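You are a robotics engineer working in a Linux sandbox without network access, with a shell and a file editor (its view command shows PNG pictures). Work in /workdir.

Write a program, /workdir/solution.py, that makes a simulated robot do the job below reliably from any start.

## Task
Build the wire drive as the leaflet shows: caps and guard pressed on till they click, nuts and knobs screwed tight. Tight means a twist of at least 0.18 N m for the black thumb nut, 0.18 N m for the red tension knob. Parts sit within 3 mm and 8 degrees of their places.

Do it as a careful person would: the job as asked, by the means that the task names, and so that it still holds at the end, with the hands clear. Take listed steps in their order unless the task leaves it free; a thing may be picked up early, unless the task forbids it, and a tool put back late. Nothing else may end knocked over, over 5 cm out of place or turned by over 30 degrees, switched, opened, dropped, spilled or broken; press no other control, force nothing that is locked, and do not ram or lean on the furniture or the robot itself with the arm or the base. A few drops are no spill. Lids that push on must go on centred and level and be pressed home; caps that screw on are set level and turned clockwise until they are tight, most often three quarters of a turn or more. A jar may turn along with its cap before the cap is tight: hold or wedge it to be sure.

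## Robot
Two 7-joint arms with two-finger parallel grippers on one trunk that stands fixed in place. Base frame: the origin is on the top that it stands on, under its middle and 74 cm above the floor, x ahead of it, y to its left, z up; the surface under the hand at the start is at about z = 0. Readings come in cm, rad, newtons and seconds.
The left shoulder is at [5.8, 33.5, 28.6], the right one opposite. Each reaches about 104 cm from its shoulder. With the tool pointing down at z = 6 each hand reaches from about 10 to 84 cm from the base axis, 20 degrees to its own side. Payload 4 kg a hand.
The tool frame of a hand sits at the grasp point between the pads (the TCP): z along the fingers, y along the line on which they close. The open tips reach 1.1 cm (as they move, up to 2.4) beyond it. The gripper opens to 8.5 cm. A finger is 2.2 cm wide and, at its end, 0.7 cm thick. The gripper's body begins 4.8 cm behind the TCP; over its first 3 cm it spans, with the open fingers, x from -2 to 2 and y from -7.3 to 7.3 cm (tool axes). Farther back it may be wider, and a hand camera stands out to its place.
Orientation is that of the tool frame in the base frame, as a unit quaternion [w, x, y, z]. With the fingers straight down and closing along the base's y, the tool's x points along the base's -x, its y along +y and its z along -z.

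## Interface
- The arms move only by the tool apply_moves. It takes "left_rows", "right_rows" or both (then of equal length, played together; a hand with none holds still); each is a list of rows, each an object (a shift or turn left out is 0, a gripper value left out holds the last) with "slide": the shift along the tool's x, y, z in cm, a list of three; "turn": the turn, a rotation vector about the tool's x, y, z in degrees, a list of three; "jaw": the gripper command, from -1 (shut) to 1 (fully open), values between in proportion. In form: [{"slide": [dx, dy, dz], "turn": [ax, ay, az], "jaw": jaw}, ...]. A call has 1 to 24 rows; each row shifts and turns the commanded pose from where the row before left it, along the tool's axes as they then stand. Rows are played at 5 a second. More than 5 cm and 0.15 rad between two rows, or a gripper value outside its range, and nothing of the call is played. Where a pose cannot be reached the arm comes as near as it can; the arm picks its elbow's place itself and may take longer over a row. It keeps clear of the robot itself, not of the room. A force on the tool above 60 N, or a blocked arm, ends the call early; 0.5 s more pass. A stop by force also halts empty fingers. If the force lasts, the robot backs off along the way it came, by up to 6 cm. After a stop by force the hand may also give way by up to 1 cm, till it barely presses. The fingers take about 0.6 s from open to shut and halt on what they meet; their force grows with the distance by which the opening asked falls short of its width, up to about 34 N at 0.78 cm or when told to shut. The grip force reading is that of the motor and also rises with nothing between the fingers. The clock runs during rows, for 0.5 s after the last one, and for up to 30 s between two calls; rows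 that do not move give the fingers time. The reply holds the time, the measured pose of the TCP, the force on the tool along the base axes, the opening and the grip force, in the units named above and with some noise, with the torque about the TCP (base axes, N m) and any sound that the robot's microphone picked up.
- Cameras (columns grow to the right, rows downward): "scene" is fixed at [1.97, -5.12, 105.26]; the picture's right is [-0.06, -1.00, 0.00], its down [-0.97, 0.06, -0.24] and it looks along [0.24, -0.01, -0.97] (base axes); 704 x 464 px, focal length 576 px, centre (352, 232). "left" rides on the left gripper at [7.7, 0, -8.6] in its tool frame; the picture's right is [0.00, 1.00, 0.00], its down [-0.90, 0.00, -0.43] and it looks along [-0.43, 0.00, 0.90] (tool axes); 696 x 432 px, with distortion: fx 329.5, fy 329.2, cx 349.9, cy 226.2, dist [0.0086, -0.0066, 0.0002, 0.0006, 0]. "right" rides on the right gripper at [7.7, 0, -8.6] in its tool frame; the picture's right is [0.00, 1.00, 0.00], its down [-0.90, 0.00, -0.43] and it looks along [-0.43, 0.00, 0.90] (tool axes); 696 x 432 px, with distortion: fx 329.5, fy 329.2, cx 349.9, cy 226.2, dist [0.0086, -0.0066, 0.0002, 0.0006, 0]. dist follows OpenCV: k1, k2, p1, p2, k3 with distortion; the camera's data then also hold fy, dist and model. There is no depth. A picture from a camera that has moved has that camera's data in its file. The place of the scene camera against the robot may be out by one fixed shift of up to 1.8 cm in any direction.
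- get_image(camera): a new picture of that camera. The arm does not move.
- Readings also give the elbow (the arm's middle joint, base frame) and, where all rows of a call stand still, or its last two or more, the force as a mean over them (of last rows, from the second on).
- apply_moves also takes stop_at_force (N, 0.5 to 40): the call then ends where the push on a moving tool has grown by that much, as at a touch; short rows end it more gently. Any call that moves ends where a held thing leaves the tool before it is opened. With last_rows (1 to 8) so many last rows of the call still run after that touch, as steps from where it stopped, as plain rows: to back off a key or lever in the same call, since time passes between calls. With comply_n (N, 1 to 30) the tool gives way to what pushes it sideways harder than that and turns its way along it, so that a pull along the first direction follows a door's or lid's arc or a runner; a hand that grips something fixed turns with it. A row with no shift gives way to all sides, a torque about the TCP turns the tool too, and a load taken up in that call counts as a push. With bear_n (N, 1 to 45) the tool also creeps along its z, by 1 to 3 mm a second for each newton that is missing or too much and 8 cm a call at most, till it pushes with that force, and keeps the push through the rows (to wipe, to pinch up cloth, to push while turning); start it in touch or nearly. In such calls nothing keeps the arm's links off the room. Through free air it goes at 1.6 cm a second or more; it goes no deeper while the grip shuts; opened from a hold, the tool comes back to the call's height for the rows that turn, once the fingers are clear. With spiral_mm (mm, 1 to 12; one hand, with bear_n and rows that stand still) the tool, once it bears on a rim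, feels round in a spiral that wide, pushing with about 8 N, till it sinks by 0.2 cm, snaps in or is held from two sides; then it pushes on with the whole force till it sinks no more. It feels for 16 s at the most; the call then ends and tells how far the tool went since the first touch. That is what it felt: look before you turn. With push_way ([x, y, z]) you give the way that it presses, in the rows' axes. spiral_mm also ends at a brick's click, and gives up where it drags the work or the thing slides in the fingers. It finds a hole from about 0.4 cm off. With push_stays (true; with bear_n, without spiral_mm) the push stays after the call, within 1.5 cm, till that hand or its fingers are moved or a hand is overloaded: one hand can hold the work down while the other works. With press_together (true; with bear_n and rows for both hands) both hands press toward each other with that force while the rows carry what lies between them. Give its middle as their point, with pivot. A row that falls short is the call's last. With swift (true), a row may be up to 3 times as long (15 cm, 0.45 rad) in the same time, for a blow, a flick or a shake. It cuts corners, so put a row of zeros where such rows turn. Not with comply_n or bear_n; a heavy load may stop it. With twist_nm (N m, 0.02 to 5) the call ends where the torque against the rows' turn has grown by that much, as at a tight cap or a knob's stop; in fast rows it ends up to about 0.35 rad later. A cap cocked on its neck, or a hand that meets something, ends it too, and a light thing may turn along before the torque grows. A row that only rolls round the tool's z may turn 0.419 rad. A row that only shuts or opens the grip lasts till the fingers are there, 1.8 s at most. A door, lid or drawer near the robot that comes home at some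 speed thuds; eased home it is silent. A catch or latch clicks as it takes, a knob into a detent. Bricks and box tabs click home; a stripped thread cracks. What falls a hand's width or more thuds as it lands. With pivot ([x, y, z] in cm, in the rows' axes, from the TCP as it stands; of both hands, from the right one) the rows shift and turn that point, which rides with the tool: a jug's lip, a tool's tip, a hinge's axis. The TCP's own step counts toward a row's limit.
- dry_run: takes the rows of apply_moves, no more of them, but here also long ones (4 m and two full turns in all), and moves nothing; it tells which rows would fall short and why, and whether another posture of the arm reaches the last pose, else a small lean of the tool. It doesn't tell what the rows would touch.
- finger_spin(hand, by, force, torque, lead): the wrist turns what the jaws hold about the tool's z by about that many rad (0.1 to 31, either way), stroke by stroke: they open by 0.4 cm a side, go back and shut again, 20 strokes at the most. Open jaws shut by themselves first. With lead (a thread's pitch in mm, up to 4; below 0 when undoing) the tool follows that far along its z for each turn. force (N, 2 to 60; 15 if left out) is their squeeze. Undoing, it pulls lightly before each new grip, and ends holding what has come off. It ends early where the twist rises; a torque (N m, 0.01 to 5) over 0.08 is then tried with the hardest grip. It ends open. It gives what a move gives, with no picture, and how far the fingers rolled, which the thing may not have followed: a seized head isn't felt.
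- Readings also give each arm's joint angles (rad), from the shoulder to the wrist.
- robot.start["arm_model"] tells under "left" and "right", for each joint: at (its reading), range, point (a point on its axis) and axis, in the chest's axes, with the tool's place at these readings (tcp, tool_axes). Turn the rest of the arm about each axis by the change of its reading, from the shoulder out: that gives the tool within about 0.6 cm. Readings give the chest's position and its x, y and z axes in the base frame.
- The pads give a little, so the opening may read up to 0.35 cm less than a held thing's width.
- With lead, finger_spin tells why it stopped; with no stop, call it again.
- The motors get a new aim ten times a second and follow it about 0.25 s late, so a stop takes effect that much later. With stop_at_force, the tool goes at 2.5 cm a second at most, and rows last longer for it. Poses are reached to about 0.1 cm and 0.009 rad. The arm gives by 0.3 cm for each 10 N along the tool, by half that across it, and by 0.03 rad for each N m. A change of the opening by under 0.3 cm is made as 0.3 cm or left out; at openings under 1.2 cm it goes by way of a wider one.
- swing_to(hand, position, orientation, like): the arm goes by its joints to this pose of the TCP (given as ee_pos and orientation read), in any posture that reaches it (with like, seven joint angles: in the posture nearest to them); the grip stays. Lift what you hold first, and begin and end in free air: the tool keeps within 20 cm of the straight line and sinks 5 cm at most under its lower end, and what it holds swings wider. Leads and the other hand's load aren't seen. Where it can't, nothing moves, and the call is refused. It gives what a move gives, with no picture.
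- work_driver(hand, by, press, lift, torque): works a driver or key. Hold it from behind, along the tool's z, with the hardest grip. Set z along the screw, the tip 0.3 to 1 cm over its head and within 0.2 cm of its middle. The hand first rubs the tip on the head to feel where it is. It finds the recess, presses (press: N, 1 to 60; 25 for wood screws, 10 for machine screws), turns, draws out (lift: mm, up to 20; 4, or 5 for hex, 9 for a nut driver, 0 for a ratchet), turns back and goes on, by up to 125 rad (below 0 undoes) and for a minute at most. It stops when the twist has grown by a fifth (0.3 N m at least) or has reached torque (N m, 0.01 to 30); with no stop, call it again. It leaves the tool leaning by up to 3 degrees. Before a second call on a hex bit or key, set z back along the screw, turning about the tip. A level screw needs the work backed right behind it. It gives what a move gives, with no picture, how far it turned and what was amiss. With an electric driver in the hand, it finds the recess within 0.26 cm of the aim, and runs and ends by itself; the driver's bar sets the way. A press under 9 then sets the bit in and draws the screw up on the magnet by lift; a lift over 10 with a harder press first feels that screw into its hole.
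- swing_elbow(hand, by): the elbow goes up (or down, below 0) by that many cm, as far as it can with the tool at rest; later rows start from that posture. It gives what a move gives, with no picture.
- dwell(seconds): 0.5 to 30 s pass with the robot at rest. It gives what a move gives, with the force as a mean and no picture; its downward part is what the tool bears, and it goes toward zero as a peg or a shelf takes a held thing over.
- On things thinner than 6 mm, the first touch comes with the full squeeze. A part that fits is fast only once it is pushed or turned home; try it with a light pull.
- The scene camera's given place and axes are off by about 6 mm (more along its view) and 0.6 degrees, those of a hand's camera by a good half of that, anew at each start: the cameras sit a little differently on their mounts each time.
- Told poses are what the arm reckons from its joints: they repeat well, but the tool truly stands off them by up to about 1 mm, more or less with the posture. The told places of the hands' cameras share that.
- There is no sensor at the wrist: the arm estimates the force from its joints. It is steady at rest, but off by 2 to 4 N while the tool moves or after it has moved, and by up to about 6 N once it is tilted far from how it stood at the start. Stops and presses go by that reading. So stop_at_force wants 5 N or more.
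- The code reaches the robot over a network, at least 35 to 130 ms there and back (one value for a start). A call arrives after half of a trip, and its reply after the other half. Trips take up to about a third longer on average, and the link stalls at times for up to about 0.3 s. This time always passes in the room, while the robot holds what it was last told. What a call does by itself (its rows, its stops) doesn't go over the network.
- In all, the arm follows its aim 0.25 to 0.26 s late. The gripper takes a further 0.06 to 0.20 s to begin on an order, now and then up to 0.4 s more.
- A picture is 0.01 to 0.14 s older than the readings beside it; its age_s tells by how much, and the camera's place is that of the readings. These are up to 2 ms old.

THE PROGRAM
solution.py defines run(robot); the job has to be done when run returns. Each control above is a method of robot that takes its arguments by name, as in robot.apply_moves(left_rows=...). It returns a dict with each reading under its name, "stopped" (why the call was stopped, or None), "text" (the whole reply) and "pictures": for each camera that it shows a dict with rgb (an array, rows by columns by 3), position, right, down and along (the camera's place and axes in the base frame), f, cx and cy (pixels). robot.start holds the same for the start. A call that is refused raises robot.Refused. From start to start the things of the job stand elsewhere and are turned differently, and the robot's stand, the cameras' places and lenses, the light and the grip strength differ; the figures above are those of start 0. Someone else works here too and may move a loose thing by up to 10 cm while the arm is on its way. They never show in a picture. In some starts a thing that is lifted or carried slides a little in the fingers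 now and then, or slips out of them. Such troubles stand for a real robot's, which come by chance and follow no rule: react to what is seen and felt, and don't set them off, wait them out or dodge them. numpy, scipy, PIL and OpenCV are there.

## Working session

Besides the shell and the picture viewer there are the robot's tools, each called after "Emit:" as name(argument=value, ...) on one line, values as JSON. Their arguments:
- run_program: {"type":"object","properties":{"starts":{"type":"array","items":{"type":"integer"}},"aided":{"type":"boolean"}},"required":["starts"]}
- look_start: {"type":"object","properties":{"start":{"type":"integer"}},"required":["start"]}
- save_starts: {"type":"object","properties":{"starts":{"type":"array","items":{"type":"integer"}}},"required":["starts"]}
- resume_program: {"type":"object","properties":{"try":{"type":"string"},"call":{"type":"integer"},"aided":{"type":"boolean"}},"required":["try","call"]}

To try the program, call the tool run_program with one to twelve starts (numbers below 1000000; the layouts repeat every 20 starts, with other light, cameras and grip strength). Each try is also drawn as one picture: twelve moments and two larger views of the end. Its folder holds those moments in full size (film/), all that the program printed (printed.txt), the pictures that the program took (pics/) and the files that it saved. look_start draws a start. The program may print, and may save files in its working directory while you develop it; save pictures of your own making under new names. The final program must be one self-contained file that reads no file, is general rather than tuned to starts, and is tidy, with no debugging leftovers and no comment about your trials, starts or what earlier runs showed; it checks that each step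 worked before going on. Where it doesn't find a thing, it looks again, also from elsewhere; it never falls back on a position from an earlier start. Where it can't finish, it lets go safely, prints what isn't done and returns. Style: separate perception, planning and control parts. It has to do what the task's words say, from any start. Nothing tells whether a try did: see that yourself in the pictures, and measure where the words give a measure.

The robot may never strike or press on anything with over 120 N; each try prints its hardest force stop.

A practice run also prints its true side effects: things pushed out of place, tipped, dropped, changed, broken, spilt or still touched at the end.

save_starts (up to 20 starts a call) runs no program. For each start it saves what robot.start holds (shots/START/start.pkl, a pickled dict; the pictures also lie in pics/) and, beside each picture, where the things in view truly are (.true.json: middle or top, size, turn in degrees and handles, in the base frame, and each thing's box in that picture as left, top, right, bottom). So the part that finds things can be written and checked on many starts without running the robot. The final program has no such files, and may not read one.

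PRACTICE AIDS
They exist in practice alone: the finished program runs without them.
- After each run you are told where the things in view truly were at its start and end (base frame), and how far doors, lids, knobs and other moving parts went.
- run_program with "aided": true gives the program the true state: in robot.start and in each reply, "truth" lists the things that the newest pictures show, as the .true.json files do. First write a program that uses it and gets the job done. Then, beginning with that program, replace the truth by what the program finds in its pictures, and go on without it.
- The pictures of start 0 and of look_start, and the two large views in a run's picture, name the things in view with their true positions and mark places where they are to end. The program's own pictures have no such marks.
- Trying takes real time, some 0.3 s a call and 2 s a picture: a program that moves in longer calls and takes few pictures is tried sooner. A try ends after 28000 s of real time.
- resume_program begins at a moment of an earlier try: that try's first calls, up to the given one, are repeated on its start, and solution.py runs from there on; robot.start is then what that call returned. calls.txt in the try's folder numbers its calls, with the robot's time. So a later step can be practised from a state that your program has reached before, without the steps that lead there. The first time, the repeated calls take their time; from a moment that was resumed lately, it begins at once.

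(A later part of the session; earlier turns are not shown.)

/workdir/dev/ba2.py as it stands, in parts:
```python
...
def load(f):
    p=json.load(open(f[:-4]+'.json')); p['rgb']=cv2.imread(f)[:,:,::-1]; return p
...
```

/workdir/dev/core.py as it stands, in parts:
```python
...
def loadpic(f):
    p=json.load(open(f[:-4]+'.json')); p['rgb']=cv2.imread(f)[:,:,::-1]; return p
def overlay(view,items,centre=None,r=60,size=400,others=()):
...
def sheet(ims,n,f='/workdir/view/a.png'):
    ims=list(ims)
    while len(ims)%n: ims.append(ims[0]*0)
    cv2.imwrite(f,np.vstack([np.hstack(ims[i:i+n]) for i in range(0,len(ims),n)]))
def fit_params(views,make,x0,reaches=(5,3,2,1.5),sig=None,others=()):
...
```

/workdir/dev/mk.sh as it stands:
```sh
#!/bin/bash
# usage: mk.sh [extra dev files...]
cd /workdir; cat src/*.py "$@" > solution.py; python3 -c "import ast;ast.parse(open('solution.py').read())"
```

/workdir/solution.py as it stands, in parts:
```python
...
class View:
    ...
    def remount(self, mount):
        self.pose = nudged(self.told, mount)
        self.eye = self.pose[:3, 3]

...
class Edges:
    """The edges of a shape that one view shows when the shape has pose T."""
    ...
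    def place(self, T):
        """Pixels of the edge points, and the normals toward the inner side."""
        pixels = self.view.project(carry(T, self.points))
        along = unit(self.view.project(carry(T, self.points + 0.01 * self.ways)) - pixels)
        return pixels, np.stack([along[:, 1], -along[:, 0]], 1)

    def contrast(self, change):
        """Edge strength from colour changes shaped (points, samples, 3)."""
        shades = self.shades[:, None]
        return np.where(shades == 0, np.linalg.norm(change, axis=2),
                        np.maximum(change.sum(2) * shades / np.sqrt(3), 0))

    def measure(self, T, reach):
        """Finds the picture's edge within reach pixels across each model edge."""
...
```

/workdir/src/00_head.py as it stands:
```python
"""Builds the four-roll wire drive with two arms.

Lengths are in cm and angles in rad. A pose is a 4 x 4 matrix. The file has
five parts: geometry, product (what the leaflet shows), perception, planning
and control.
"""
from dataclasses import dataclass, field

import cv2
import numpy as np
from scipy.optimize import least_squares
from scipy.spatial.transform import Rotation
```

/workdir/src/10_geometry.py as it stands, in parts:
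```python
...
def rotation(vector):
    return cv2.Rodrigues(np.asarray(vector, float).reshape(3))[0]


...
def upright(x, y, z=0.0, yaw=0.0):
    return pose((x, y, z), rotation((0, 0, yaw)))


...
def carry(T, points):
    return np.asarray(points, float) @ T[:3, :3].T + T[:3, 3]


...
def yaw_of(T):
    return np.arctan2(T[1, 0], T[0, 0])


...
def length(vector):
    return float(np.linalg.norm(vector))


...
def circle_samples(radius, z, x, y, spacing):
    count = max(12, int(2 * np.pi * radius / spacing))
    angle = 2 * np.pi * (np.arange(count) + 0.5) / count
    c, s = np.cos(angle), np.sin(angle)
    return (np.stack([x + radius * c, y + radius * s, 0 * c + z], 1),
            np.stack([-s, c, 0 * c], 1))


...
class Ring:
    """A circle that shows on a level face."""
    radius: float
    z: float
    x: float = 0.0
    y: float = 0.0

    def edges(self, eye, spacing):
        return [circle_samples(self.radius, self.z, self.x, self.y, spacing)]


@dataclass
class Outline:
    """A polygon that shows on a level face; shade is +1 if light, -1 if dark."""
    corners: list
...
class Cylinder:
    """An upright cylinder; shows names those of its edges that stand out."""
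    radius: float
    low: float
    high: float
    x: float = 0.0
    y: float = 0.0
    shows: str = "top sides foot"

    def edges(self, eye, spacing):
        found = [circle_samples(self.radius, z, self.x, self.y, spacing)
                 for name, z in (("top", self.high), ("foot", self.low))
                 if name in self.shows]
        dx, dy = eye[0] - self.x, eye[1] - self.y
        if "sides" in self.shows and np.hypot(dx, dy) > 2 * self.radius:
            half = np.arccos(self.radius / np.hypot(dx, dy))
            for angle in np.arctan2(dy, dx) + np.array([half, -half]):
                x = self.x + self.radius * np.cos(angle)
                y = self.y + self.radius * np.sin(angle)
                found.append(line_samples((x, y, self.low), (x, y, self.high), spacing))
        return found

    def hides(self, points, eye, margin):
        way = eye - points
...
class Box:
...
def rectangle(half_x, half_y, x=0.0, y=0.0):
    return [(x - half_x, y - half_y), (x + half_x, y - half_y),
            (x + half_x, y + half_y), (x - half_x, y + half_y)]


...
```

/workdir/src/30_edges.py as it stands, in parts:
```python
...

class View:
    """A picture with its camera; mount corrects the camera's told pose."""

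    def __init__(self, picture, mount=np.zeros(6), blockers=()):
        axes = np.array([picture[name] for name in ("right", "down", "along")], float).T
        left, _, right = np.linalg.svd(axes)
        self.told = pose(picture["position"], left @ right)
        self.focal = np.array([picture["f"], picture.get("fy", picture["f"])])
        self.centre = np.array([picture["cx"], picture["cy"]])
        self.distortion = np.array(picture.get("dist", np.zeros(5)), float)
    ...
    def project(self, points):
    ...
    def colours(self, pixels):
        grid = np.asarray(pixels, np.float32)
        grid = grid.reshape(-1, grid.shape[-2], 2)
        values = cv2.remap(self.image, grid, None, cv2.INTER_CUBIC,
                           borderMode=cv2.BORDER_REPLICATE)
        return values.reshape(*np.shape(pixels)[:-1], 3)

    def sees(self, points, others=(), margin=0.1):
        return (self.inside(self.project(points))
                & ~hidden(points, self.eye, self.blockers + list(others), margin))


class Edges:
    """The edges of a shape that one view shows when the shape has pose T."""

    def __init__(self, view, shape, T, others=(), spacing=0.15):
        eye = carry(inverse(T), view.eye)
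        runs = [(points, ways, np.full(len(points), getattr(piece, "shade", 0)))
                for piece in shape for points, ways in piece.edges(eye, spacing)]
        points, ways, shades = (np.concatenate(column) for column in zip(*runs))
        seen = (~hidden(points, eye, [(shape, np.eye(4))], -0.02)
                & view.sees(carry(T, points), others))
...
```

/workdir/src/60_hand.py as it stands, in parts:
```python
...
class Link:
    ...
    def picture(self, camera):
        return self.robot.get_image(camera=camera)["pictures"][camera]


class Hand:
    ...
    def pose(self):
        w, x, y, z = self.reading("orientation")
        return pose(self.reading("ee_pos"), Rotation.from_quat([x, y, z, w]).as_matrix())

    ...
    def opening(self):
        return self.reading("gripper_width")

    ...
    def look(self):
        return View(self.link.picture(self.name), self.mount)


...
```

Emit:
run_program(starts=[0,1,2,3])

```text
start 0: the program ran to its end; ended at 36 s after 23 calls; force stops 0; side effects: none; picture: runs/006_start0/film.png
truly, at the start (base frame, cm): small gear middle [44.3, 19.1, 0.6], turned -116.0 degrees; blue wire guide middle [50.3, 11.9, 2.0], turned -156.0 degrees; white wire guide middle [57.4, 14.9, 2.0], turned -29.0 degrees; green wire guide middle [26.0, 30.8, 2.0], turned 59.0 degrees; large gear middle [47.4, 28.6, 0.6], turned 13.0 degrees; grooved feed roll middle [18.4, 13.3, 0.6], turned 170.0 degrees; pressure arm middle [34.8, -32.9, 1.6], turned 140.0 degrees; pressure roll middle [18.0, -28.2, 0.6], turned 27.0 degrees; large gear middle [21.3, 4.9, 0.6], turned -155.0 degrees; grooved feed roll middle [37.2, 25.9, 0.6], turned -100.0 degrees; pressure arm middle [50.2, -40.2, 1.6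], turned -129.0 degrees; pressure roll middle [32.5, -23.3, 0.6], turned -129.0 degrees; gear guard middle [22.9, -37.3, 0.7], turned 101.0 degrees; black thumb nut middle [28.0, 22.0, 1.5], turned -6.0 degrees; axle cap middle [25.4, -50.1, 0.6], turned -65.0 degrees; red tension knob middle [43.6, -32.0, 1.1], turned -82.0 degrees
truly, at the end (base frame, cm): small gear middle [44.3, 19.1, 0.6], turned -116.0 degrees; blue wire guide middle [50.3, 11.9, 2.0], turned -156.0 degrees; white wire guide middle [57.4, 14.9, 2.0], turned -29.0 degrees; green wire guide middle [26.0, 30.8, 2.0], turned 59.0 degrees; large gear middle [47.4, 28.6, 0.6], turned 13.0 degrees; grooved feed roll middle [18.4, 13.3, 0.6], turned 170.0 degrees; pressure arm middle [34.8, -32.9, 1.6], turned 140.0 degrees; pressure roll middle [18.0, -28.2, 0.6], turned 27.0 degrees; large gear middle [21.3, 4.9, 0.6], turned -155.0 degrees; grooved feed roll middle [37.2, 25.9, 0.6], turned -100.0 degrees; pressure arm middle [50.2, -40.2, 1.6], turned -129.0 degrees; pressure roll middle [32.5, -23.3, 0.6], turned -129.0 degrees; gear guard middle [22.9, -37.3, 0.7], turned 101.0 degrees; black thumb nut middle [28.0, 22.0, 1.5], turned -6.0 degrees; axle cap middle [25.4, -50.1, 0.6], turned -65.0 degrees; red tension knob middle [43.6, -32.0, 1.1], turned -82.0 degrees

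start 1: the program ran to its end; ended at 15 s after 12 calls; force stops 0; side effects: none; picture: runs/006_start1/film.png
truly, at the start (base frame, cm): small gear middle [35.9, 24.4, 0.6], turned -123.0 degrees; blue wire guide middle [47.4, 19.8, 2.0], turned 46.0 degrees; white wire guide middle [18.8, 19.0, 2.0], turned -49.0 degrees; green wire guide middle [25.8, -21.5, 2.0], turned 60.0 degrees; large gear middle [45.4, 13.4, 0.6], turned -97.0 degrees; grooved feed roll middle [36.6, 9.9, 0.6], turned -87.0 degrees; pressure arm middle [8.9, -16.6, 1.6], turned 103.0 degrees; pressure roll middle [28.0, -37.5, 0.6], turned -134.0 degrees; large gear middle [22.2, 36.4, 0.6], turned 67.0 degrees; grooved feed roll middle [33.2, 16.2, 0.6], turned 92.0 degrees; pressure arm middle [53.9, -34.0, 1.6], turned 42.0 degrees; pressure roll middle [38.1, -33.6, 0.6], turned -166.0 degrees; gear guard middle [30.5, 8.5, 0.7], turned -113.0 degrees; black thumb nut middle [54.4, 24.8, 1.5], turned 34.0 degrees; axle cap middle [13.7, -11.1, 0.6], turned 29.0 degrees; red tension knob middle [44.7, -41.7, 1.1], turned -6.0 degrees
truly, at the end (base frame, cm): small gear middle [35.9, 24.4, 0.6], turned -123.0 degrees; blue wire guide middle [47.4, 19.8, 2.0], turned 46.0 degrees; white wire guide middle [18.8, 19.0, 2.0], turned -49.0 degrees; green wire guide middle [25.8, -21.5, 2.0], turned 60.0 degrees; large gear middle [45.4, 13.4, 0.6], turned -97.0 degrees; grooved feed roll middle [36.6, 9.9, 0.6], turned -87.0 degrees; pressure arm middle [8.9, -16.6, 1.6], turned 103.0 degrees; large gear middle [22.2, 36.4, 0.6], turned 67.0 degrees; grooved feed roll middle [33.2, 16.2, 0.6], turned 92.0 degrees; pressure arm middle [53.9, -34.0, 1.6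], turned 42.0 degrees; pressure roll middle [38.1, -33.6, 0.6], turned -166.0 degrees; gear guard middle [30.5, 8.5, 0.7], turned -113.0 degrees; black thumb nut middle [54.4, 24.8, 1.5], turned 34.0 degrees; axle cap middle [13.7, -11.1, 0.6], turned 29.0 degrees; red tension knob middle [44.7, -41.7, 1.1], turned -6.0 degrees; black thumb nut middle [47.7, 26.0, 1.5], turned 26.0 degrees

start 2: the program ran to its end; ended at 17 s after 12 calls; force stops 0; side effects: none; picture: runs/006_start2/film.png
truly, at the start (base frame, cm): small gear middle [13.2, -1.4, 0.6], turned -176.0 degrees; blue wire guide middle [41.4, 38.5, 2.0], turned 151.0 degrees; white wire guide middle [48.0, 33.9, 2.0], turned 150.0 degrees; green wire guide middle [38.4, 44.5, 2.0], turned -165.0 degrees; large gear middle [20.3, 5.4, 0.6], turned -103.0 degrees; grooved feed roll middle [22.8, 39.6, 0.6], turned 20.0 degrees; pressure arm middle [20.1, -15.0, 1.6], turned 57.0 degrees; pressure roll middle [55.9, -22.3, 0.6], turned -75.0 degrees; large gear middle [23.4, 23.6, 0.6], turned -17.0 degrees; grooved feed roll middle [41.1, 23.7, 0.6], turned -25.0 degrees; pressure arm middle [40.8, -27.5, 1.6], turned -100.0 degrees; pressure roll middle [29.9, -18.6, 0.6], turned 39.0 degrees; gear guard middle [48.2, -24.2, 0.7], turned -96.0 degrees; black thumb nut middle [18.7, 29.9, 1.5], turned 139.0 degrees; axle cap middle [31.8, -24.7, 0.6], turned 164.0 degrees; red tension knob middle [45.9, -17.1, 1.1], turned -39.0 degrees
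truly, at the end (base frame, cm): small gear middle [13.2, -1.4, 0.6], turned -176.0 degrees; blue wire guide middle [41.4, 38.5, 2.0], turned 151.0 degrees; white wire guide middle [48.0, 33.9, 2.0], turned 150.0 degrees; green wire guide middle [38.4, 44.5, 2.0], turned -165.0 degrees; large gear middle [20.3, 5.4, 0.6], turned -103.0 degrees; grooved feed roll middle [22.8, 39.6, 0.6], turned 20.0 degrees; pressure arm middle [20.1, -15.0, 1.6], turned 57.0 degrees; pressure roll middle [55.9, -22.3, 0.6], turned -75.0 degrees; large gear middle [23.4, 23.6, 0.6], turned -17.0 degrees; grooved feed roll middle [41.1, 23.7, 0.6], turned -25.0 degrees; pressure arm middle [40.8, -27.5, 1.6], turned -100.0 degrees; pressure roll middle [29.9, -18.6, 0.6], turned 39.0 degrees; black thumb nut middle [18.7, 29.9, 1.5], turned 139.0 degrees; axle cap middle [31.8, -24.7, 0.6], turned 164.0 degrees; red tension knob middle [45.9, -17.1, 1.1], turned -39.0 degrees; black thumb nut middle [32.9, 29.9, 1.5], turned 85.0 degrees

start 3: the program ran to its end; ended at 15 s after 12 calls; force stops 0; side effects: none; picture: runs/006_start3/film.png
truly, at the start (base frame, cm): small gear middle [57.1, 25.4, 0.6], turned -43.0 degrees; blue wire guide middle [16.8, 34.8, 2.0], turned -170.0 degrees; white wire guide middle [25.6, 37.1, 2.0], turned -164.0 degrees; green wire guide middle [25.6, 16.9, 2.0], turned 99.0 degrees; large gear middle [28.2, 9.6, 0.6], turned -152.0 degrees; grooved feed roll middle [27.2, 25.6, 0.6], turned -18.0 degrees; pressure arm middle [44.9, -21.8, 1.6], turned -37.0 degrees; pressure roll middle [21.3, -5.2, 0.6], turned -172.0 degrees; large gear middle [44.2, 14.4, 0.6], turned -97.0 degrees; grooved feed roll middle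 [12.9, 5.6, 0.6], turned -26.0 degrees; pressure arm middle [48.4, -40.7, 1.6], turned 63.0 degrees; pressure roll middle [14.9, -29.4, 0.6], turned 54.0 degrees; gear guard middle [12.5, -19.2, 0.7], turned 118.0 degrees; black thumb nut middle [45.2, 29.0, 1.5], turned -105.0 degrees; axle cap middle [51.6, 0.7, 0.6], turned 29.0 degrees; red tension knob middle [35.0, -39.7, 1.1], turned -80.0 degrees
truly, at the end (base frame, cm): small gear middle [57.1, 25.4, 0.6], turned -43.0 degrees; blue wire guide middle [16.8, 34.8, 2.0], turned -170.0 degrees; white wire guide middle [25.6, 37.1, 2.0], turned -164.0 degrees; green wire guide middle [25.6, 16.9, 2.0], turned 99.0 degrees; large gear middle [28.2, 9.6, 0.6], turned -152.0 degrees; grooved feed roll middle [27.2, 25.6, 0.6], turned -18.0 degrees; pressure arm middle [44.9, -21.8, 1.6], turned -37.0 degrees; pressure roll middle [21.3, -5.2, 0.6], turned -172.0 degrees; large gear middle [44.2, 14.4, 0.6], turned -97.0 degrees; grooved feed roll middle [12.9, 5.6, 0.6], turned -26.0 degrees; pressure arm middle [48.4, -40.7, 1.6], turned 63.0 degrees; pressure roll middle [14.9, -29.4, 0.6], turned 54.0 degrees; gear guard middle [12.5, -19.2, 0.7], turned 118.0 degrees; black thumb nut middle [45.2, 29.0, 1.5], turned -105.0 degrees; axle cap middle [51.6, 0.7, 0.6], turned 29.0 degrees; black thumb nut middle [36.5, 15.3, 1.5], turned -109.0 degrees
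```

```bash
cd /workdir; ls runs
```

```text
002_start0
003_start0
004_start0
005_start0
006_start0
006_start1
006_start2
006_start3
```

```bash
cd /workdir; cat > dev/v6.py <<'EOF'
exec(open('/workdir/dev/core.py').read())
log=pickle.load(open('runs/006_start0/log.pkl','rb'))
P,corr,dv,pics=pickle.load(open('dev/ba2.pkl','rb'))
out=[]
F=[i for i,e in enumerate(log) if e[0]=='finger']
for i in (F[1],F[2],F[3]):
    v=View(log[i][2]); T=log[i+1][1]; print(log[i+1][2], v.eye, T[:3,3])
    a,b=np.meshgrid(np.arange(-6,6,.025),np.arange(-12,4,.025))
    X=np.stack([0*a+1.0,a,b],-1) if i!=F[3] else np.stack([a,0*a-1.2,b],-1)
    im=np.clip((v.colours(v.project(carry(T,X)))/255).clip(0,1)**.6*255,0,255).astype(np.uint8)[:,:,::-1].copy()
    for k in range(-6,6): cv2.line(im,(int((k+6)/.025),0),(int((k+6)/.025),640),(0,255,255) if k==0 else (120,160,160),1)
    for k in range(-12,4): cv2.line(im,(0,int((k+12)/.025)),(480,int((k+12)/.025)),(0,255,255) if k==0 else (120,160,160),1)
    out.append(im)
sheet(out,3)
S=[e[2]['rgb'][:,:,::-1] for e in pickle.load(open('runs/006_start3/log.pkl','rb'))]
sheet(S[:6],2,'view/b.png')
EOF
python3 dev/v6.py
```

```text
3.64 [42.04 33.26 14.66] [42.08  4.92  6.16]
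1.55 [42.04 33.26 14.66] [42.08  4.92  6.16]
1.55 [42.02 41.23 18.67] [42.02  4.96  7.2 ]
```

View /workdir/view/a.png

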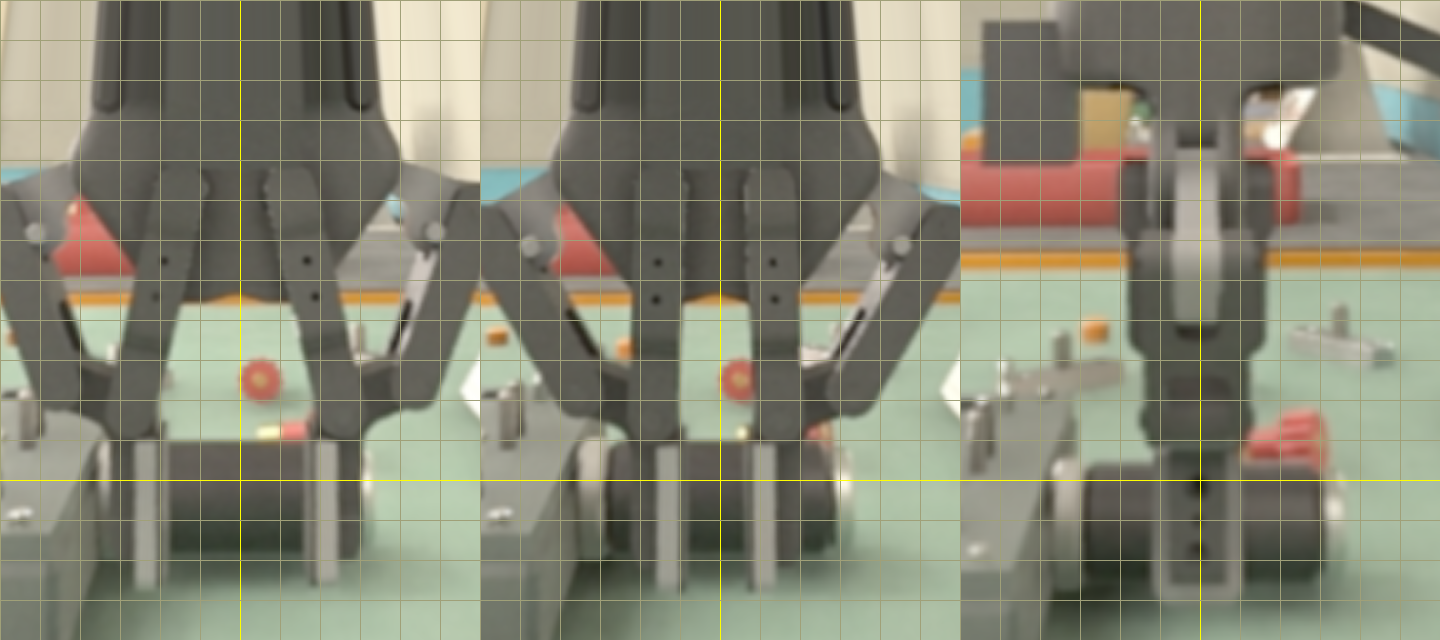

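View /workdir/view/b.png

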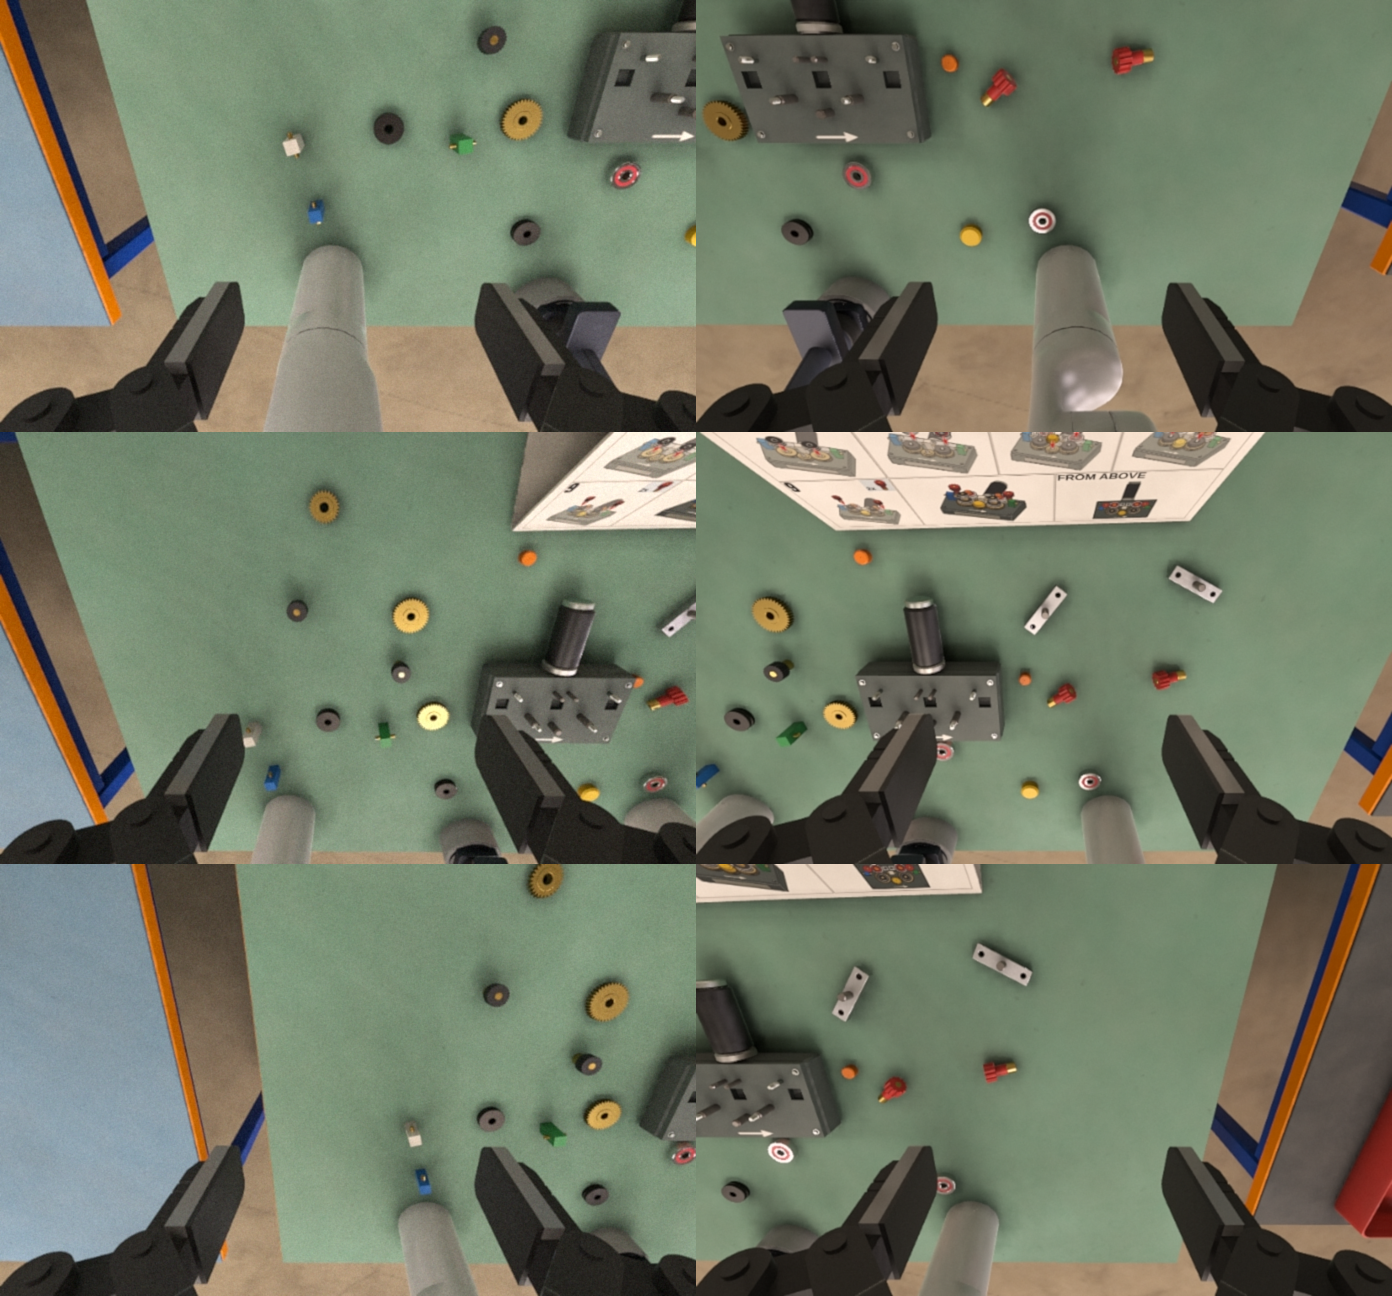

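```bash
cd /workdir
python3 - <<'EOF'
import re
s=open('src/10_geometry.py').read()
s=s.replace('''    z: float
    x: float = 0.0
    y: float = 0.0

    def edges(self, eye, spacing):
        return [circle_samples(self.radius, self.z, self.x, self.y, spacing)]
''','''    z: float
    x: float = 0.0
    y: float = 0.0
    paint: str = ""

    def hull(self):
        return circle_samples(self.radius, self.z, self.x, self.y, 0.4)[0]

    def edges(self, eye, spacing):
        return [circle_samples(self.radius, self.z, self.x, self.y, spacing)]
''')
s=s.replace('''    shows: str = "top sides foot"

    def edges(self, eye, spacing):
        found = [circle''','''    shows: str = "top sides foot"
    paint: str = ""

    def hull(self):
        return np.concatenate([circle_samples(self.radius, z, self.x, self.y, 0.4)[0]
                               for z in (self.low, self.high)])

    def edges(self, eye, spacing):
        found = [circle''')
s=s.replace('''    shows: str = "top sides foot"

    def edges(self, eye, spacing):
        corners =''','''    shows: str = "top sides foot"
    paint: str = ""

    def hull(self):
        return np.array([(x, y, z) for z in (self.low, self.high)
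                         for x, y in rectangle(self.half_x, self.half_y, self.x, self.y)])

    def edges(self, eye, spacing):
        corners =''')
open('src/10_geometry.py','w').write(s)
EOF
cat > src/20_product.py <<'EOF'

# ----------------------------------------------------------------------------
# Product: the housing and the parts, as the leaflet shows them
# ----------------------------------------------------------------------------
# The housing's frame lies in the middle of its top plate, x along the arrow
# and y toward the motor. A part's frame lies in the middle of its underside.

PLATE_HEIGHT = 4.4
WIRE_Y, AXLE_Y, ARM_Y, SHAFT_Y = 1.275, -0.6, 3.155, -2.03
SOCKET_X, AXLE_X, PIVOT_X, STUD_X = 7.5, 3.6, 0.9, 6.3

PLATE = Outline(rectangle(9.3, 5.4), 0)
SOCKETS = [Outline(rectangle(0.84, 0.84, k * SOCKET_X, WIRE_Y), 0, -1) for k in (-1, 0, 1)]
ARROW = Outline([(-2.266, -4.85), (0.987, -4.85), (0.987, -5.284), (2.46, -4.714),
                 (0.987, -4.144), (0.987, -4.578), (-2.266, -4.578)], 0, 1)
PINS = [Cylinder(0.5, 0, 1.85, 0, SHAFT_Y, "sides")] + [
    pin for k in (-1, 1) for pin in (
        Cylinder(0.5, 0, 2.3, k * AXLE_X, AXLE_Y, "sides"),
        Cylinder(0.3, 2.3, 3.3, k * AXLE_X, AXLE_Y, "sides"),
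        Cylinder(0.3, 0, 1.95, k * PIVOT_X, ARM_Y, "sides"),
        Cylinder(0.3, 0, 2.05, k * STUD_X, ARM_Y, "sides"))]
CASE = [Box(9.3, 5.4, -PLATE_HEIGHT, 0, shows=""),
        Box(2.1, 5.2, -PLATE_HEIGHT, -0.1, 0, 10.5, shows="")]
HOUSING = [PLATE, ARROW] + SOCKETS + PINS + CASE

EOF
cat > src/35_fit.py <<'EOF'

def shifted(T, step, axes, middle):
    """The pose after a shift along the axes and a turn about its point middle."""
    point = carry(T, middle)
    return pose(point + axes @ step[:3], rotation(axes @ step[3:])) @ pose(-point) @ T


def solve(misfit, start, spread, weights, tolerance):
    """Robust least squares that keeps each unknown within about its spread of zero."""
    base = misfit(start)
    slopes = np.stack([(misfit(start + 1e-4 * way) - base) / 1e-4
                       for way in np.eye(len(start))], 1)
    prior = (0.8 / np.asarray(spread)) ** 2
    step = np.zeros(len(start))
    for _ in range(8):
        trust = weights / (1 + ((base + slopes @ step) / tolerance) ** 2)
        step = -np.linalg.solve(slopes.T @ (slopes * trust[:, None]) + np.diag(prior),
                                slopes.T @ (trust * base) + prior * start)
    return start + step


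def agreement(edge_sets, T):
    """The share of the model's edge points that have a picture edge on them."""
    hits = [(np.abs(edges.misfit(T)) < 1.0) & (edges.weights > 0.15) for edges in edge_sets]
    return float(np.concatenate(hits).mean())


def fit_edges(views, shape, guess, spread, others=(), reaches=(5, 3, 2, 1.5),
              axes=np.eye(3), middle=np.zeros(3), spacing=0.15):
    """Fits a shape's pose to the views; returns the pose and its agreement."""
    def posed(step):
        return shifted(guess, step, axes, middle)

    step = np.zeros(6)
    for reach in reaches:
        edge_sets = [Edges(view, shape, posed(step), others, spacing) for view in views]
        edge_sets = [edges for edges in edge_sets if len(edges) >= 8]
        if not edge_sets:
            return guess, 0.0
        for edges in edge_sets:
            edges.measure(posed(step), reach)
        step = solve(lambda s: np.concatenate([edges.misfit(posed(s)) for edges in edge_sets]),
                     step, spread, np.concatenate([edges.weights for edges in edge_sets]),
                     0.3 * reach)
    return posed(step), agreement(edge_sets, posed(step))


def search_edges(view, shape, poses, others=(), spacing=0.2):
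    """Of poses near the first one, that whose edges are the strongest."""
    edges = Edges(view, shape, poses[0], others, spacing)
    if len(edges) < 8:
        return poses[0]
    stack = np.array(poses)
    pixels = view.project(edges.points @ stack[:, :3, :3].transpose(0, 2, 1) + stack[:, None, :3, 3])
    normals = edges.place(poses[0])[1]
    change = view.colours(pixels + normals) - view.colours(pixels - normals)
    strength = edges.contrast(change.transpose(1, 0, 2))
    return poses[int(np.minimum(strength, 30).sum(0).argmax())]


def lattice(*spans):
    """All combinations of steps, given as (limit, stride) pairs; zero comes first."""
    axes = [stride * np.arange(-round(limit / stride), round(limit / stride) + 1)
            for limit, stride in spans]
    steps = np.stack(np.meshgrid(*axes), -1).reshape(-1, len(spans))
    return steps[np.argsort(np.abs(steps).sum(1))]


def locate_housing(views):
    """The housing's rough pose, from a match of its top plate's pattern."""
    cell, half = 0.25, 48
    x, y = np.meshgrid(np.arange(0, 70, cell), np.arange(-45, 45, cell))
    patterns = []
    for yaw in np.radians(np.arange(0, 360, 3)):
        pattern = np.ones((8 * half + 1, 8 * half + 1), np.float32)
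        for outline, shade in [(PLATE, 0.6), (ARROW, 1.8)] + [(s, 0.2) for s in SOCKETS]:
            corners = np.array(outline.corners) @ rotation((0, 0, yaw))[:2, :2].T
            cv2.fillPoly(pattern, [np.int32(np.round(4 * (corners / cell + half)))], shade)
        patterns.append((yaw, cv2.blur(pattern, (6, 6))[::4, ::4]))
    matches = []
    for view in views:
        pixels = view.project(np.stack([x, y, np.full_like(x, PLATE_HEIGHT)], -1))
        grey = view.colours(pixels)[..., 1]
        for yaw, pattern in patterns:
            _, score, _, (column, row) = cv2.minMaxLoc(
                cv2.matchTemplate(grey, pattern, cv2.TM_CCOEFF_NORMED))
            spot = (row + half, column + half)
            matches.append((score, upright(x[spot], y[spot], PLATE_HEIGHT, yaw), view))
    matches.sort(key=lambda match: -match[0])
    return max((find_housing(view, guess) for _, guess, view in matches[:6]),
               key=lambda result: result[1])


def find_housing(view, guess, others=(), limit=0.6):
    """The housing's pose as one view shows it, and the agreement."""
    stride = length(view.eye - guess[:3, 3]) / 250
    poses = [guess @ upright(x, y, 0, yaw)
             for x, y, yaw in lattice((limit, stride), (limit, stride), (0.03, 0.015))]
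    guess = search_edges(view, HOUSING, poses, others, 0.5)
    return fit_edges([view], HOUSING, guess, (0.5, 0.5, 0.3, 1e-4, 1e-4, 0.05), others,
                     (4, 2.5, 1.5), spacing=0.25)


def calibrate(view_sets, housing):
    """Finds the housing's pose and each camera's mount from its views of the housing."""
    pairs = [(k, view) for k, views in enumerate(view_sets) for view in views]
    edge_sets, kept = [], []
    for k, view in pairs:
        seen_at, agreed = find_housing(view, housing, limit=1.2)
        edges = Edges(view, HOUSING, seen_at, spacing=0.25)
        if agreed > 0.6 and len(edges) > 120:
            edges.measure(seen_at, 1.5)
            edge_sets.append(edges)
            kept.append(k)
    if any(kept.count(k) < 3 for k in range(len(view_sets))):
        return None

    def misfit(values):
        T = housing @ upright(*values[:4])
        for k, edges in zip(kept, edge_sets):
            edges.view.remount(values[4 + 6 * k:10 + 6 * k])
        return np.concatenate([edges.misfit(T) for edges in edge_sets])

    spread = [1, 1, 0.01, 0.1] + [0.5, 0.5, 0.5, 0.01, 0.01, 0.01] * len(view_sets)
    weights = np.concatenate([edges.weights for edges in edge_sets])
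    values = np.zeros(len(spread))
    for tolerance in (5, 1, 0.7):
        values = solve(misfit, values, spread, weights, tolerance)
    mounts = values[4:].reshape(-1, 6)
    for k, view in pairs:
        view.remount(mounts[k])
    return housing @ upright(*values[:4]), mounts

EOF
cat > src/25_gripper.py <<'EOF'

def tip_reach(opening):
    """How far the fingertips stand beyond the TCP at this opening."""
    return np.sqrt(5.67 ** 2 - (opening / 2 - 0.55) ** 2) - 3.22


def gripper_shape(opening):
    """The fingers, palm, camera and wrist in the tool's frame."""
    tip, half = tip_reach(opening), opening / 2
    shape = [Box(2.0, 7.0, -9.5, -4.8), Cylinder(4.0, -15, -9.5), Cylinder(5.0, -35, -15)]
    for k in (-1, 1):
        shape += [Box(1.1, 0.33, tip - 3.75, tip, 0, k * (half + 0.33)),
                  Box(0.75, 0.16, tip - 3.75, tip - 0.4, 0, k * (half + 0.82)),
                  Box(0.75, 0.16, tip - 3.75, tip - 0.9, 0, k * (half + 1.14)),
                  Box(1.4, 1.6, tip - 5.5, tip - 3.7, 0, k * (half + 1.6)),
                  Box(1.9, 2.4, -4.8, tip - 5.3, 0, k * (half + 2.4))]
    return shape


CAMERA_BODY = Box(2.8, 2.2, -12.5, -7.8, 7.8, 0)

EOF
python3 - <<'EOF'
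s=open('/workdir/src/60_hand.py').read()
s=s.replace("return View(self.link.picture(self.name), self.mount)","return View(self.link.picture(self.name), self.mount,\n                    [(gripper_shape(self.opening), self.pose)])")
open('/workdir/src/60_hand.py','w').write(s)
EOF
cat > dev/v7.py <<'EOF'
exec(open('/workdir/dev/core.py').read())
import time
for s in range(4):
    log=pickle.load(open(f'runs/006_start{s}/log.pkl','rb'))
    V=[View(e[2],blockers=[(gripper_shape(e[4]),e[3])]) for e in log[:6]]
    t=time.time(); H,a=locate_housing(V[:4]); print(s,H[:3,3],np.degrees(yaw_of(H)),a,time.time()-t)
    if s==0:
        L=pickle.load(open('runs/003_start0/log.pkl','rb'))
        VR=V[1::2]+[View(L[i]['pic']) for i in (1,5,8)]
        VL=V[0::2]+[View(e['pic']) for e in L if e['hand']=='left']+[View(loadpic('shots/0/pics/000_left.png'))]
        t=time.time(); r=calibrate([VL,VR],H); print(r,time.time()-t)
        print([(round(find_housing(v,H,limit=1.2)[1],2)) for v in VL+VR])
        if r: pickle.dump(r,open('dev/cal0.pkl','wb'))
for s in range(20):
    for c in ('left','right'):
        im=cv2.imread(f'shots/{s}/pics/000_{c}.png')[:200,:,::-1].reshape(-1,3).astype(float)
        m=(im[:,1]>im[:,0]*1.05)&(im[:,1]>im[:,2]*1.05); print(np.median(im[m],0).astype(int),end=' ')
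    if s%4==3: print()
EOF
python3 dev/v7.py
```

```text
0 [ 46.171 -10.779   4.482] -2.5296465530343872 0.5802469135802469 1.2033329010009766
None 1.0275049209594727
[0.0, 0.35, 0.0, 0.0, 0.0, 0.0, 0.0, 0.0, 0.53, 0.0, 0.0, 0.0, 0.0, 0.29, 0.64, 0.32, 0.25, 0.17, 0.23, 0.25]
1 [ 46.428 -11.869   4.134] -10.133692141465064 0.4383561643835616 1.1312212944030762
2 [46.667  8.514  4.575] -178.9863530687915 0.6578947368421053 1.0549938678741455
3 [ 46.257 -10.91    4.422] -0.5039106018046055 0.6049382716049383 1.0225400924682617
[159 191 150] [ 99 117  90] [129 155 122] [135 164 123] [ 93 115  94] [ 77 100  84] [123 145 119] [ 95 110  89] 
[109 134 105] [ 87 110  86] [76 99 82] [102 129 106] [120 154 133] [ 90 114  98] [114 132 101] [113 138 107] 
[ 99 118  91] [106 123  92] [120 148 121] [101 121  93] [146 174 144] [116 139 109] [112 143 121] [124 156 129] 
[122 153 126] [112 140 114] [115 143 124] [ 97 124 107] [127 158 134] [122 145 117] [118 144 113] [110 133 103] 
[116 145 120] [ 97 118  96] [113 137 111] [107 127 102] [79 91 67] [113 136 105] [103 132 109] [ 92 116  94] 
```

```bash
cd /workdir; cat > dev/v8.py <<'EOF'
exec(open('/workdir/dev/core.py').read())
col={'small gear':(0,160,200),'large gear':(0,120,160),'blue wire guide':(255,0,0),'white wire guide':(255,255,0),'green wire guide':(0,180,0),'grooved feed roll':(0,0,0),'pressure arm':(150,150,150),'pressure roll':(200,0,200),'gear guard':(0,230,255),'black thumb nut':(80,40,40),'axle cap':(0,130,255),'red tension knob':(0,0,255)}
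A=np.full((600,600,3),255,np.uint8);B=A.copy();pts=[]
for s in range(20):
    for c in ('left','right'):
        v=View(loadpic(f'shots/{s}/pics/000_{c}.png')); im=v.image[:270].reshape(-1,3)
        m=(im[:,1]>im[:,0]*1.08)&(im[:,1]>im[:,2]*1.05); t=np.median(im[m],0)
        N=v.image/t*np.array([.82,1,.84]); 
        for th in json.load(open(f'shots/{s}/pics/000_{c}.true.json'))['things']:
            if not th.get('box'): continue
            l,tp,r,b=th['box']
            if b>265 or tp<2 or l<2 or r>694: continue
            n=N[tp:b,l:r].reshape(-1,3); mx=n.max(1); ch=n/(mx[:,None]+.08)
            a=ch[:,0]-ch[:,1]; bb=ch[:,2]-(ch[:,0]+ch[:,1])/2
            for i in np.random.randint(0,len(n),25): pts.append((a[i],bb[i],mx[i],col[th['name']]))
np.random.shuffle(pts:=np.array(pts,object))
for a,b,l,c in pts:
    cv2.circle(A,(int(250+a*400),int(250-b*400)),1,c,-1); cv2.circle(B,(int(250+a*400),int(590-l*220)),1,c,-1)
for k in np.arange(-.6,.9,.2):
    for I in (A,B): cv2.line(I,(int(250+k*400),0),(int(250+k*400),600),(210,210,210)); cv2.putText(I,f'{k:.1f}',(int(250+k*400),12),0,.4,(0,0,0))
    cv2.line(A,(0,int(250+k*400)),(600,int(250+k*400)),(210,210,210)); cv2.putText(A,f'{-k:.1f}',(0,int(250+k*400)),0,.4,(0,0,0))
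for k in np.arange(0,2.6,.5): cv2.line(B,(0,int(590-k*220)),(600,int(590-k*220)),(210,210,210)); cv2.putText(B,f'{k:.1f}',(0,int(590-k*220)),0,.4,(0,0,0))
sheet([A,B],2)
EOF
python3 dev/v8.py
```

```text
(no output)
```

View /workdir/view/a.png

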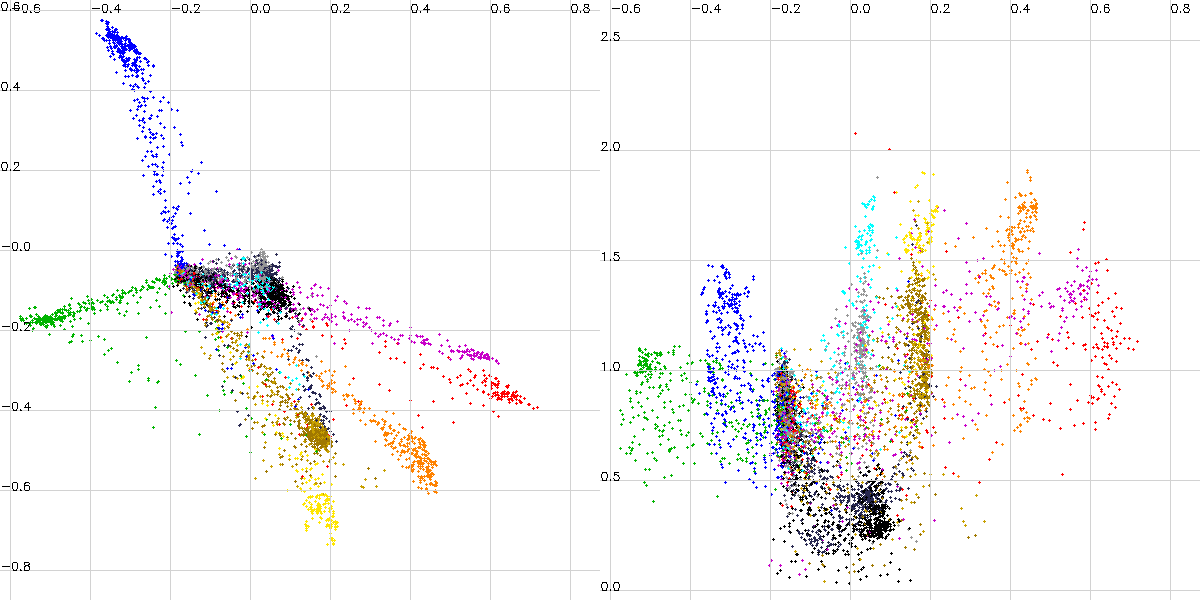

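```bash
cd /workdir; python3 - <<'EOF'
s=open('src/30_edges.py').read()
s=s.replace('''class View:
''','''TABLE_COLOUR = np.array([0.82, 1.0, 0.84], np.float32)
PAINTS = {  # red less green, blue less yellow, tolerance, least and most brightness
    "table": (-0.165, -0.065, 0.075, 0.3, 1.4),
    "blue": (-0.32, 0.48, 0.25, 0.2, 9), "green": (-0.5, -0.17, 0.18, 0.2, 9),
    "brass": (0.12, -0.43, 0.17, 0.2, 9), "yellow": (0.15, -0.66, 0.16, 0.4, 9),
    "orange": (0.41, -0.52, 0.16, 0.4, 9), "red": (0.58, -0.31, 0.2, 0.2, 9),
    "black": (0.02, -0.07, 0.13, -1, 0.68), "white": (0.02, -0.07, 0.12, 0.75, 9),
    "steel": (0.0, -0.06, 0.12, 0.3, 9), "plate": (-0.03, -0.06, 0.09, 0.2, 0.95),
    "hole": (-0.07, -0.06, 0.2, -1, 0.55)}


class View:
''')
s=s.replace('''    def sees(self''','''    @cached_property
    def tints(self):
        """Hue and brightness of each pixel, with the bench top as the standard."""
        pixels = self.image[::4, ::4].reshape(-1, 3)
        greenness = (2 * pixels[:, 1] - pixels[:, 0] - pixels[:, 2]) / (pixels.sum(1) + 30)
        typical = np.percentile(greenness, 85)
        bench = np.median(pixels[np.abs(greenness - typical) <= 0.2 * abs(typical)], 0)
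        image = self.image * (TABLE_COLOUR / np.maximum(bench, 1))
        brightness = image.max(2)
        red, green, blue = np.moveaxis(image, 2, 0) / (brightness + 0.08)
        return np.stack([red - green, blue - (red + green) / 2, brightness], 2)

    def sees(self''')
s=s.replace('''class Edges:
''','''def likeness(tints, paint):
    """From 0 to 1, how well the tints agree with a paint."""
    red, blue, tolerance, darkest, lightest = PAINTS[paint]
    distance = np.hypot(tints[..., 0] - red, tints[..., 1] - blue) / tolerance
    within = np.minimum(tints[..., 2] - darkest, lightest - tints[..., 2])
    return np.clip(2 * (1.25 - distance), 0, 1) * np.clip(0.5 + 5 * within, 0, 1)


class Edges:
''')
open('src/30_edges.py','w').write(s)
s=open('src/00_head.py').read()
s=s.replace("from dataclasses import dataclass, field\n","from dataclasses import dataclass, field\nfrom functools import cached_property\n")
open('src/00_head.py','w').write(s)
s=open('src/35_fit.py').read()
a=s.index('def locate_housing'); b=s.index('def find_housing')
s=s[:a]+'''def locate_housing(views):
    """The housing's pose and agreement, found by its grey plate with the white arrow."""
    cell, half = 0.3, 42
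    x, y = np.meshgrid(np.arange(0, 70, cell), np.arange(-48, 48, cell))

    def stencil(corners, yaw):
        canvas = np.zeros((8 * half + 1, 8 * half + 1), np.float32)
        corners = np.array(corners) @ rotation((0, 0, yaw))[:2, :2].T
        cv2.fillPoly(canvas, [np.int32(np.round(4 * (corners / cell + half)))], 1)
        canvas = cv2.blur(canvas, (5, 5))[::4, ::4]
        return canvas / canvas.sum()

    matches = []
    for view in views:
        points = np.stack([x, y, np.full_like(x, PLATE_HEIGHT)], -1)
        seen = view.sees(points.reshape(-1, 3), margin=0.4).reshape(x.shape)
        tints = cv2.remap(view.tints, view.project(points).astype(np.float32), None, cv2.INTER_LINEAR)
        grey = np.float32(likeness(tints, "plate") * seen)
        white = np.float32(likeness(tints, "white") * seen * (tints[..., 2] > 1.0))
        for yaw in np.radians(np.arange(0, 360, 4)):
            score = (cv2.matchTemplate(grey, stencil(PLATE.corners, yaw), cv2.TM_CCORR) ** 3
                     * cv2.matchTemplate(white, stencil(ARROW.corners, yaw), cv2.TM_CCORR))
            _, best, _, (column, row) = cv2.minMaxLoc(score)
            spot = (row + half, column + half)
            matches.append((best, upright(x[spot], y[spot], PLATE_HEIGHT, yaw), view))
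    matches.sort(key=lambda match: -match[0])
    return max((find_housing(view, guess, limit=1.0) for _, guess, view in matches[:8]),
               key=lambda result: result[1])


'''+s[b:]
open('src/35_fit.py','w').write(s)
s=open('dev/v7.py').read(); open('dev/v7.py','w').write(s[:s.index('for s in range(20)')])
EOF
python3 dev/v7.py
```

```text
0 [31.264 -6.32   4.868] -89.76446865213913 0.9260042283298098 1.8684735298156738
None 1.5001587867736816
[0.95, 0.94, 1.0, 0.0, 0.0, 0.0, 0.0, 0.0, 0.0, 0.0, 0.0, 0.0, 0.0, 1.0, 0.92, 0.97, 0.97, 0.81, 0.88, 0.88]
1 [32.033 -6.352  4.594] -90.0920902642338 0.8964059196617337 1.818171501159668
2 [31.882  4.234  4.795] -90.23737498244846 0.9608695652173913 1.680335283279419
3 [31.55  -6.226  4.092] -90.05507234354786 0.9175475687103594 1.7104558944702148
```

```bash
cd /workdir; sed -i 's/len(edges) > 120/len(edges) > 30/' src/35_fit.py; python3 dev/v7.py | head -8; cat > dev/parts2.py <<'EOF'
exec(open('/workdir/dev/core.py').read())
H,mounts=pickle.load(open('dev/cal0.pkl','rb'))
L=pickle.load(open('runs/003_start0/log.pkl','rb'))
out=[]
def do(name,mk,x0,sig=None,r=55,reaches=(7,5,4,3,2,2,1.5,1.5)):
    V=[View(e['pic'],mounts[0]) for e in L if e['name']==name]
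    x,m=fit_params(V,mk,x0,reaches=reaches,sig=sig or [.1]*len(x0)); print(name,x,round(m,2))
    for v in V: out.append(overlay(v,[mk(x)],centre=mk(x)[1][:3,3]+[0,0,2 if name in('blue','nut') else .8],r=r,size=280))
do('lgear',lambda x:([Cylinder(x[3],0,x[4]),Ring(x[5],x[6]),Ring(x[7],x[6])],upright(x[0],x[1],x[2])),[47.4,28.6,0,2.1,1.1,1.0,1.2,.54])
do('sgear',lambda x:([Cylinder(x[3],0,x[4]),Ring(x[5],x[6]),Ring(x[7],x[6])],upright(x[0],x[1],x[2])),[44.3,19.1,0,1.5,1.1,1.0,1.2,.54],r=45)
do('froll',lambda x:([Cylinder(x[3],0,x[4]),Ring(x[5],x[4])],upright(x[0],x[1],x[2])),[37.2,25.9,0,1.85,1.2,.56],r=50)
do('nut',lambda x:([Cylinder(x[3],0,x[4]),Cylinder(x[5],x[4],x[6]),Ring(x[7],x[6])],upright(x[0],x[1],x[2])),[28,22,0,.7,1.5,1.22,3,.4],r=45)
do('blue',lambda x:([Box(x[4],x[4],0,x[5]),Box(1.5,.22,x[6]-.2,x[6]+.2)],upright(x[0],x[1],x[2],x[3])),[50.3,11.9,0,np.radians(24),.8,4,2.8],r=50)
sheet(out,5)
EOF
python3 dev/parts2.py
```

```text
0 [31.264 -6.32   4.868] -89.76446865213913 0.9260042283298098 1.7697436809539795
(array([[ 0.   ,  1.   ,  0.   , 31.567],
       [-1.   ,  0.   ,  0.   , -5.992],
       [ 0.   , -0.   ,  1.   ,  4.846],
       [ 0.   ,  0.   ,  0.   ,  1.   ]]), array([[ 0.08 ,  0.374, -0.272, -0.009, -0.002, -0.   ],
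       [-0.36 , -0.333, -0.068, -0.001, -0.   ,  0.001]])) 1.5176267623901367
[0.96, 0.95, 1.0, 0.0, 0.0, 0.0, 0.0, 0.0, 0.0, 0.0, 0.0, 0.0, 0.0, 0.94, 0.93, 0.97, 0.98, 0.81, 0.87, 0.88]
1 [32.033 -6.352  4.594] -90.0920902642338 0.8964059196617337 1.872074842453003
lgear [47.456 28.559  0.062  2.168  1.265  1.062  1.297  0.546] 0.42
sgear [44.338 19.039  0.015  1.537  1.236  1.086  1.274  0.539] 0.33
froll [37.284 25.817  0.153  1.882  1.121  0.562] 0.16
nut [28.046 21.879  0.099  0.794  1.604  1.312  3.039  0.415] 0.29
blue [50.279 11.76   0.203  0.415  0.819  3.992  2.691] 0.21
```

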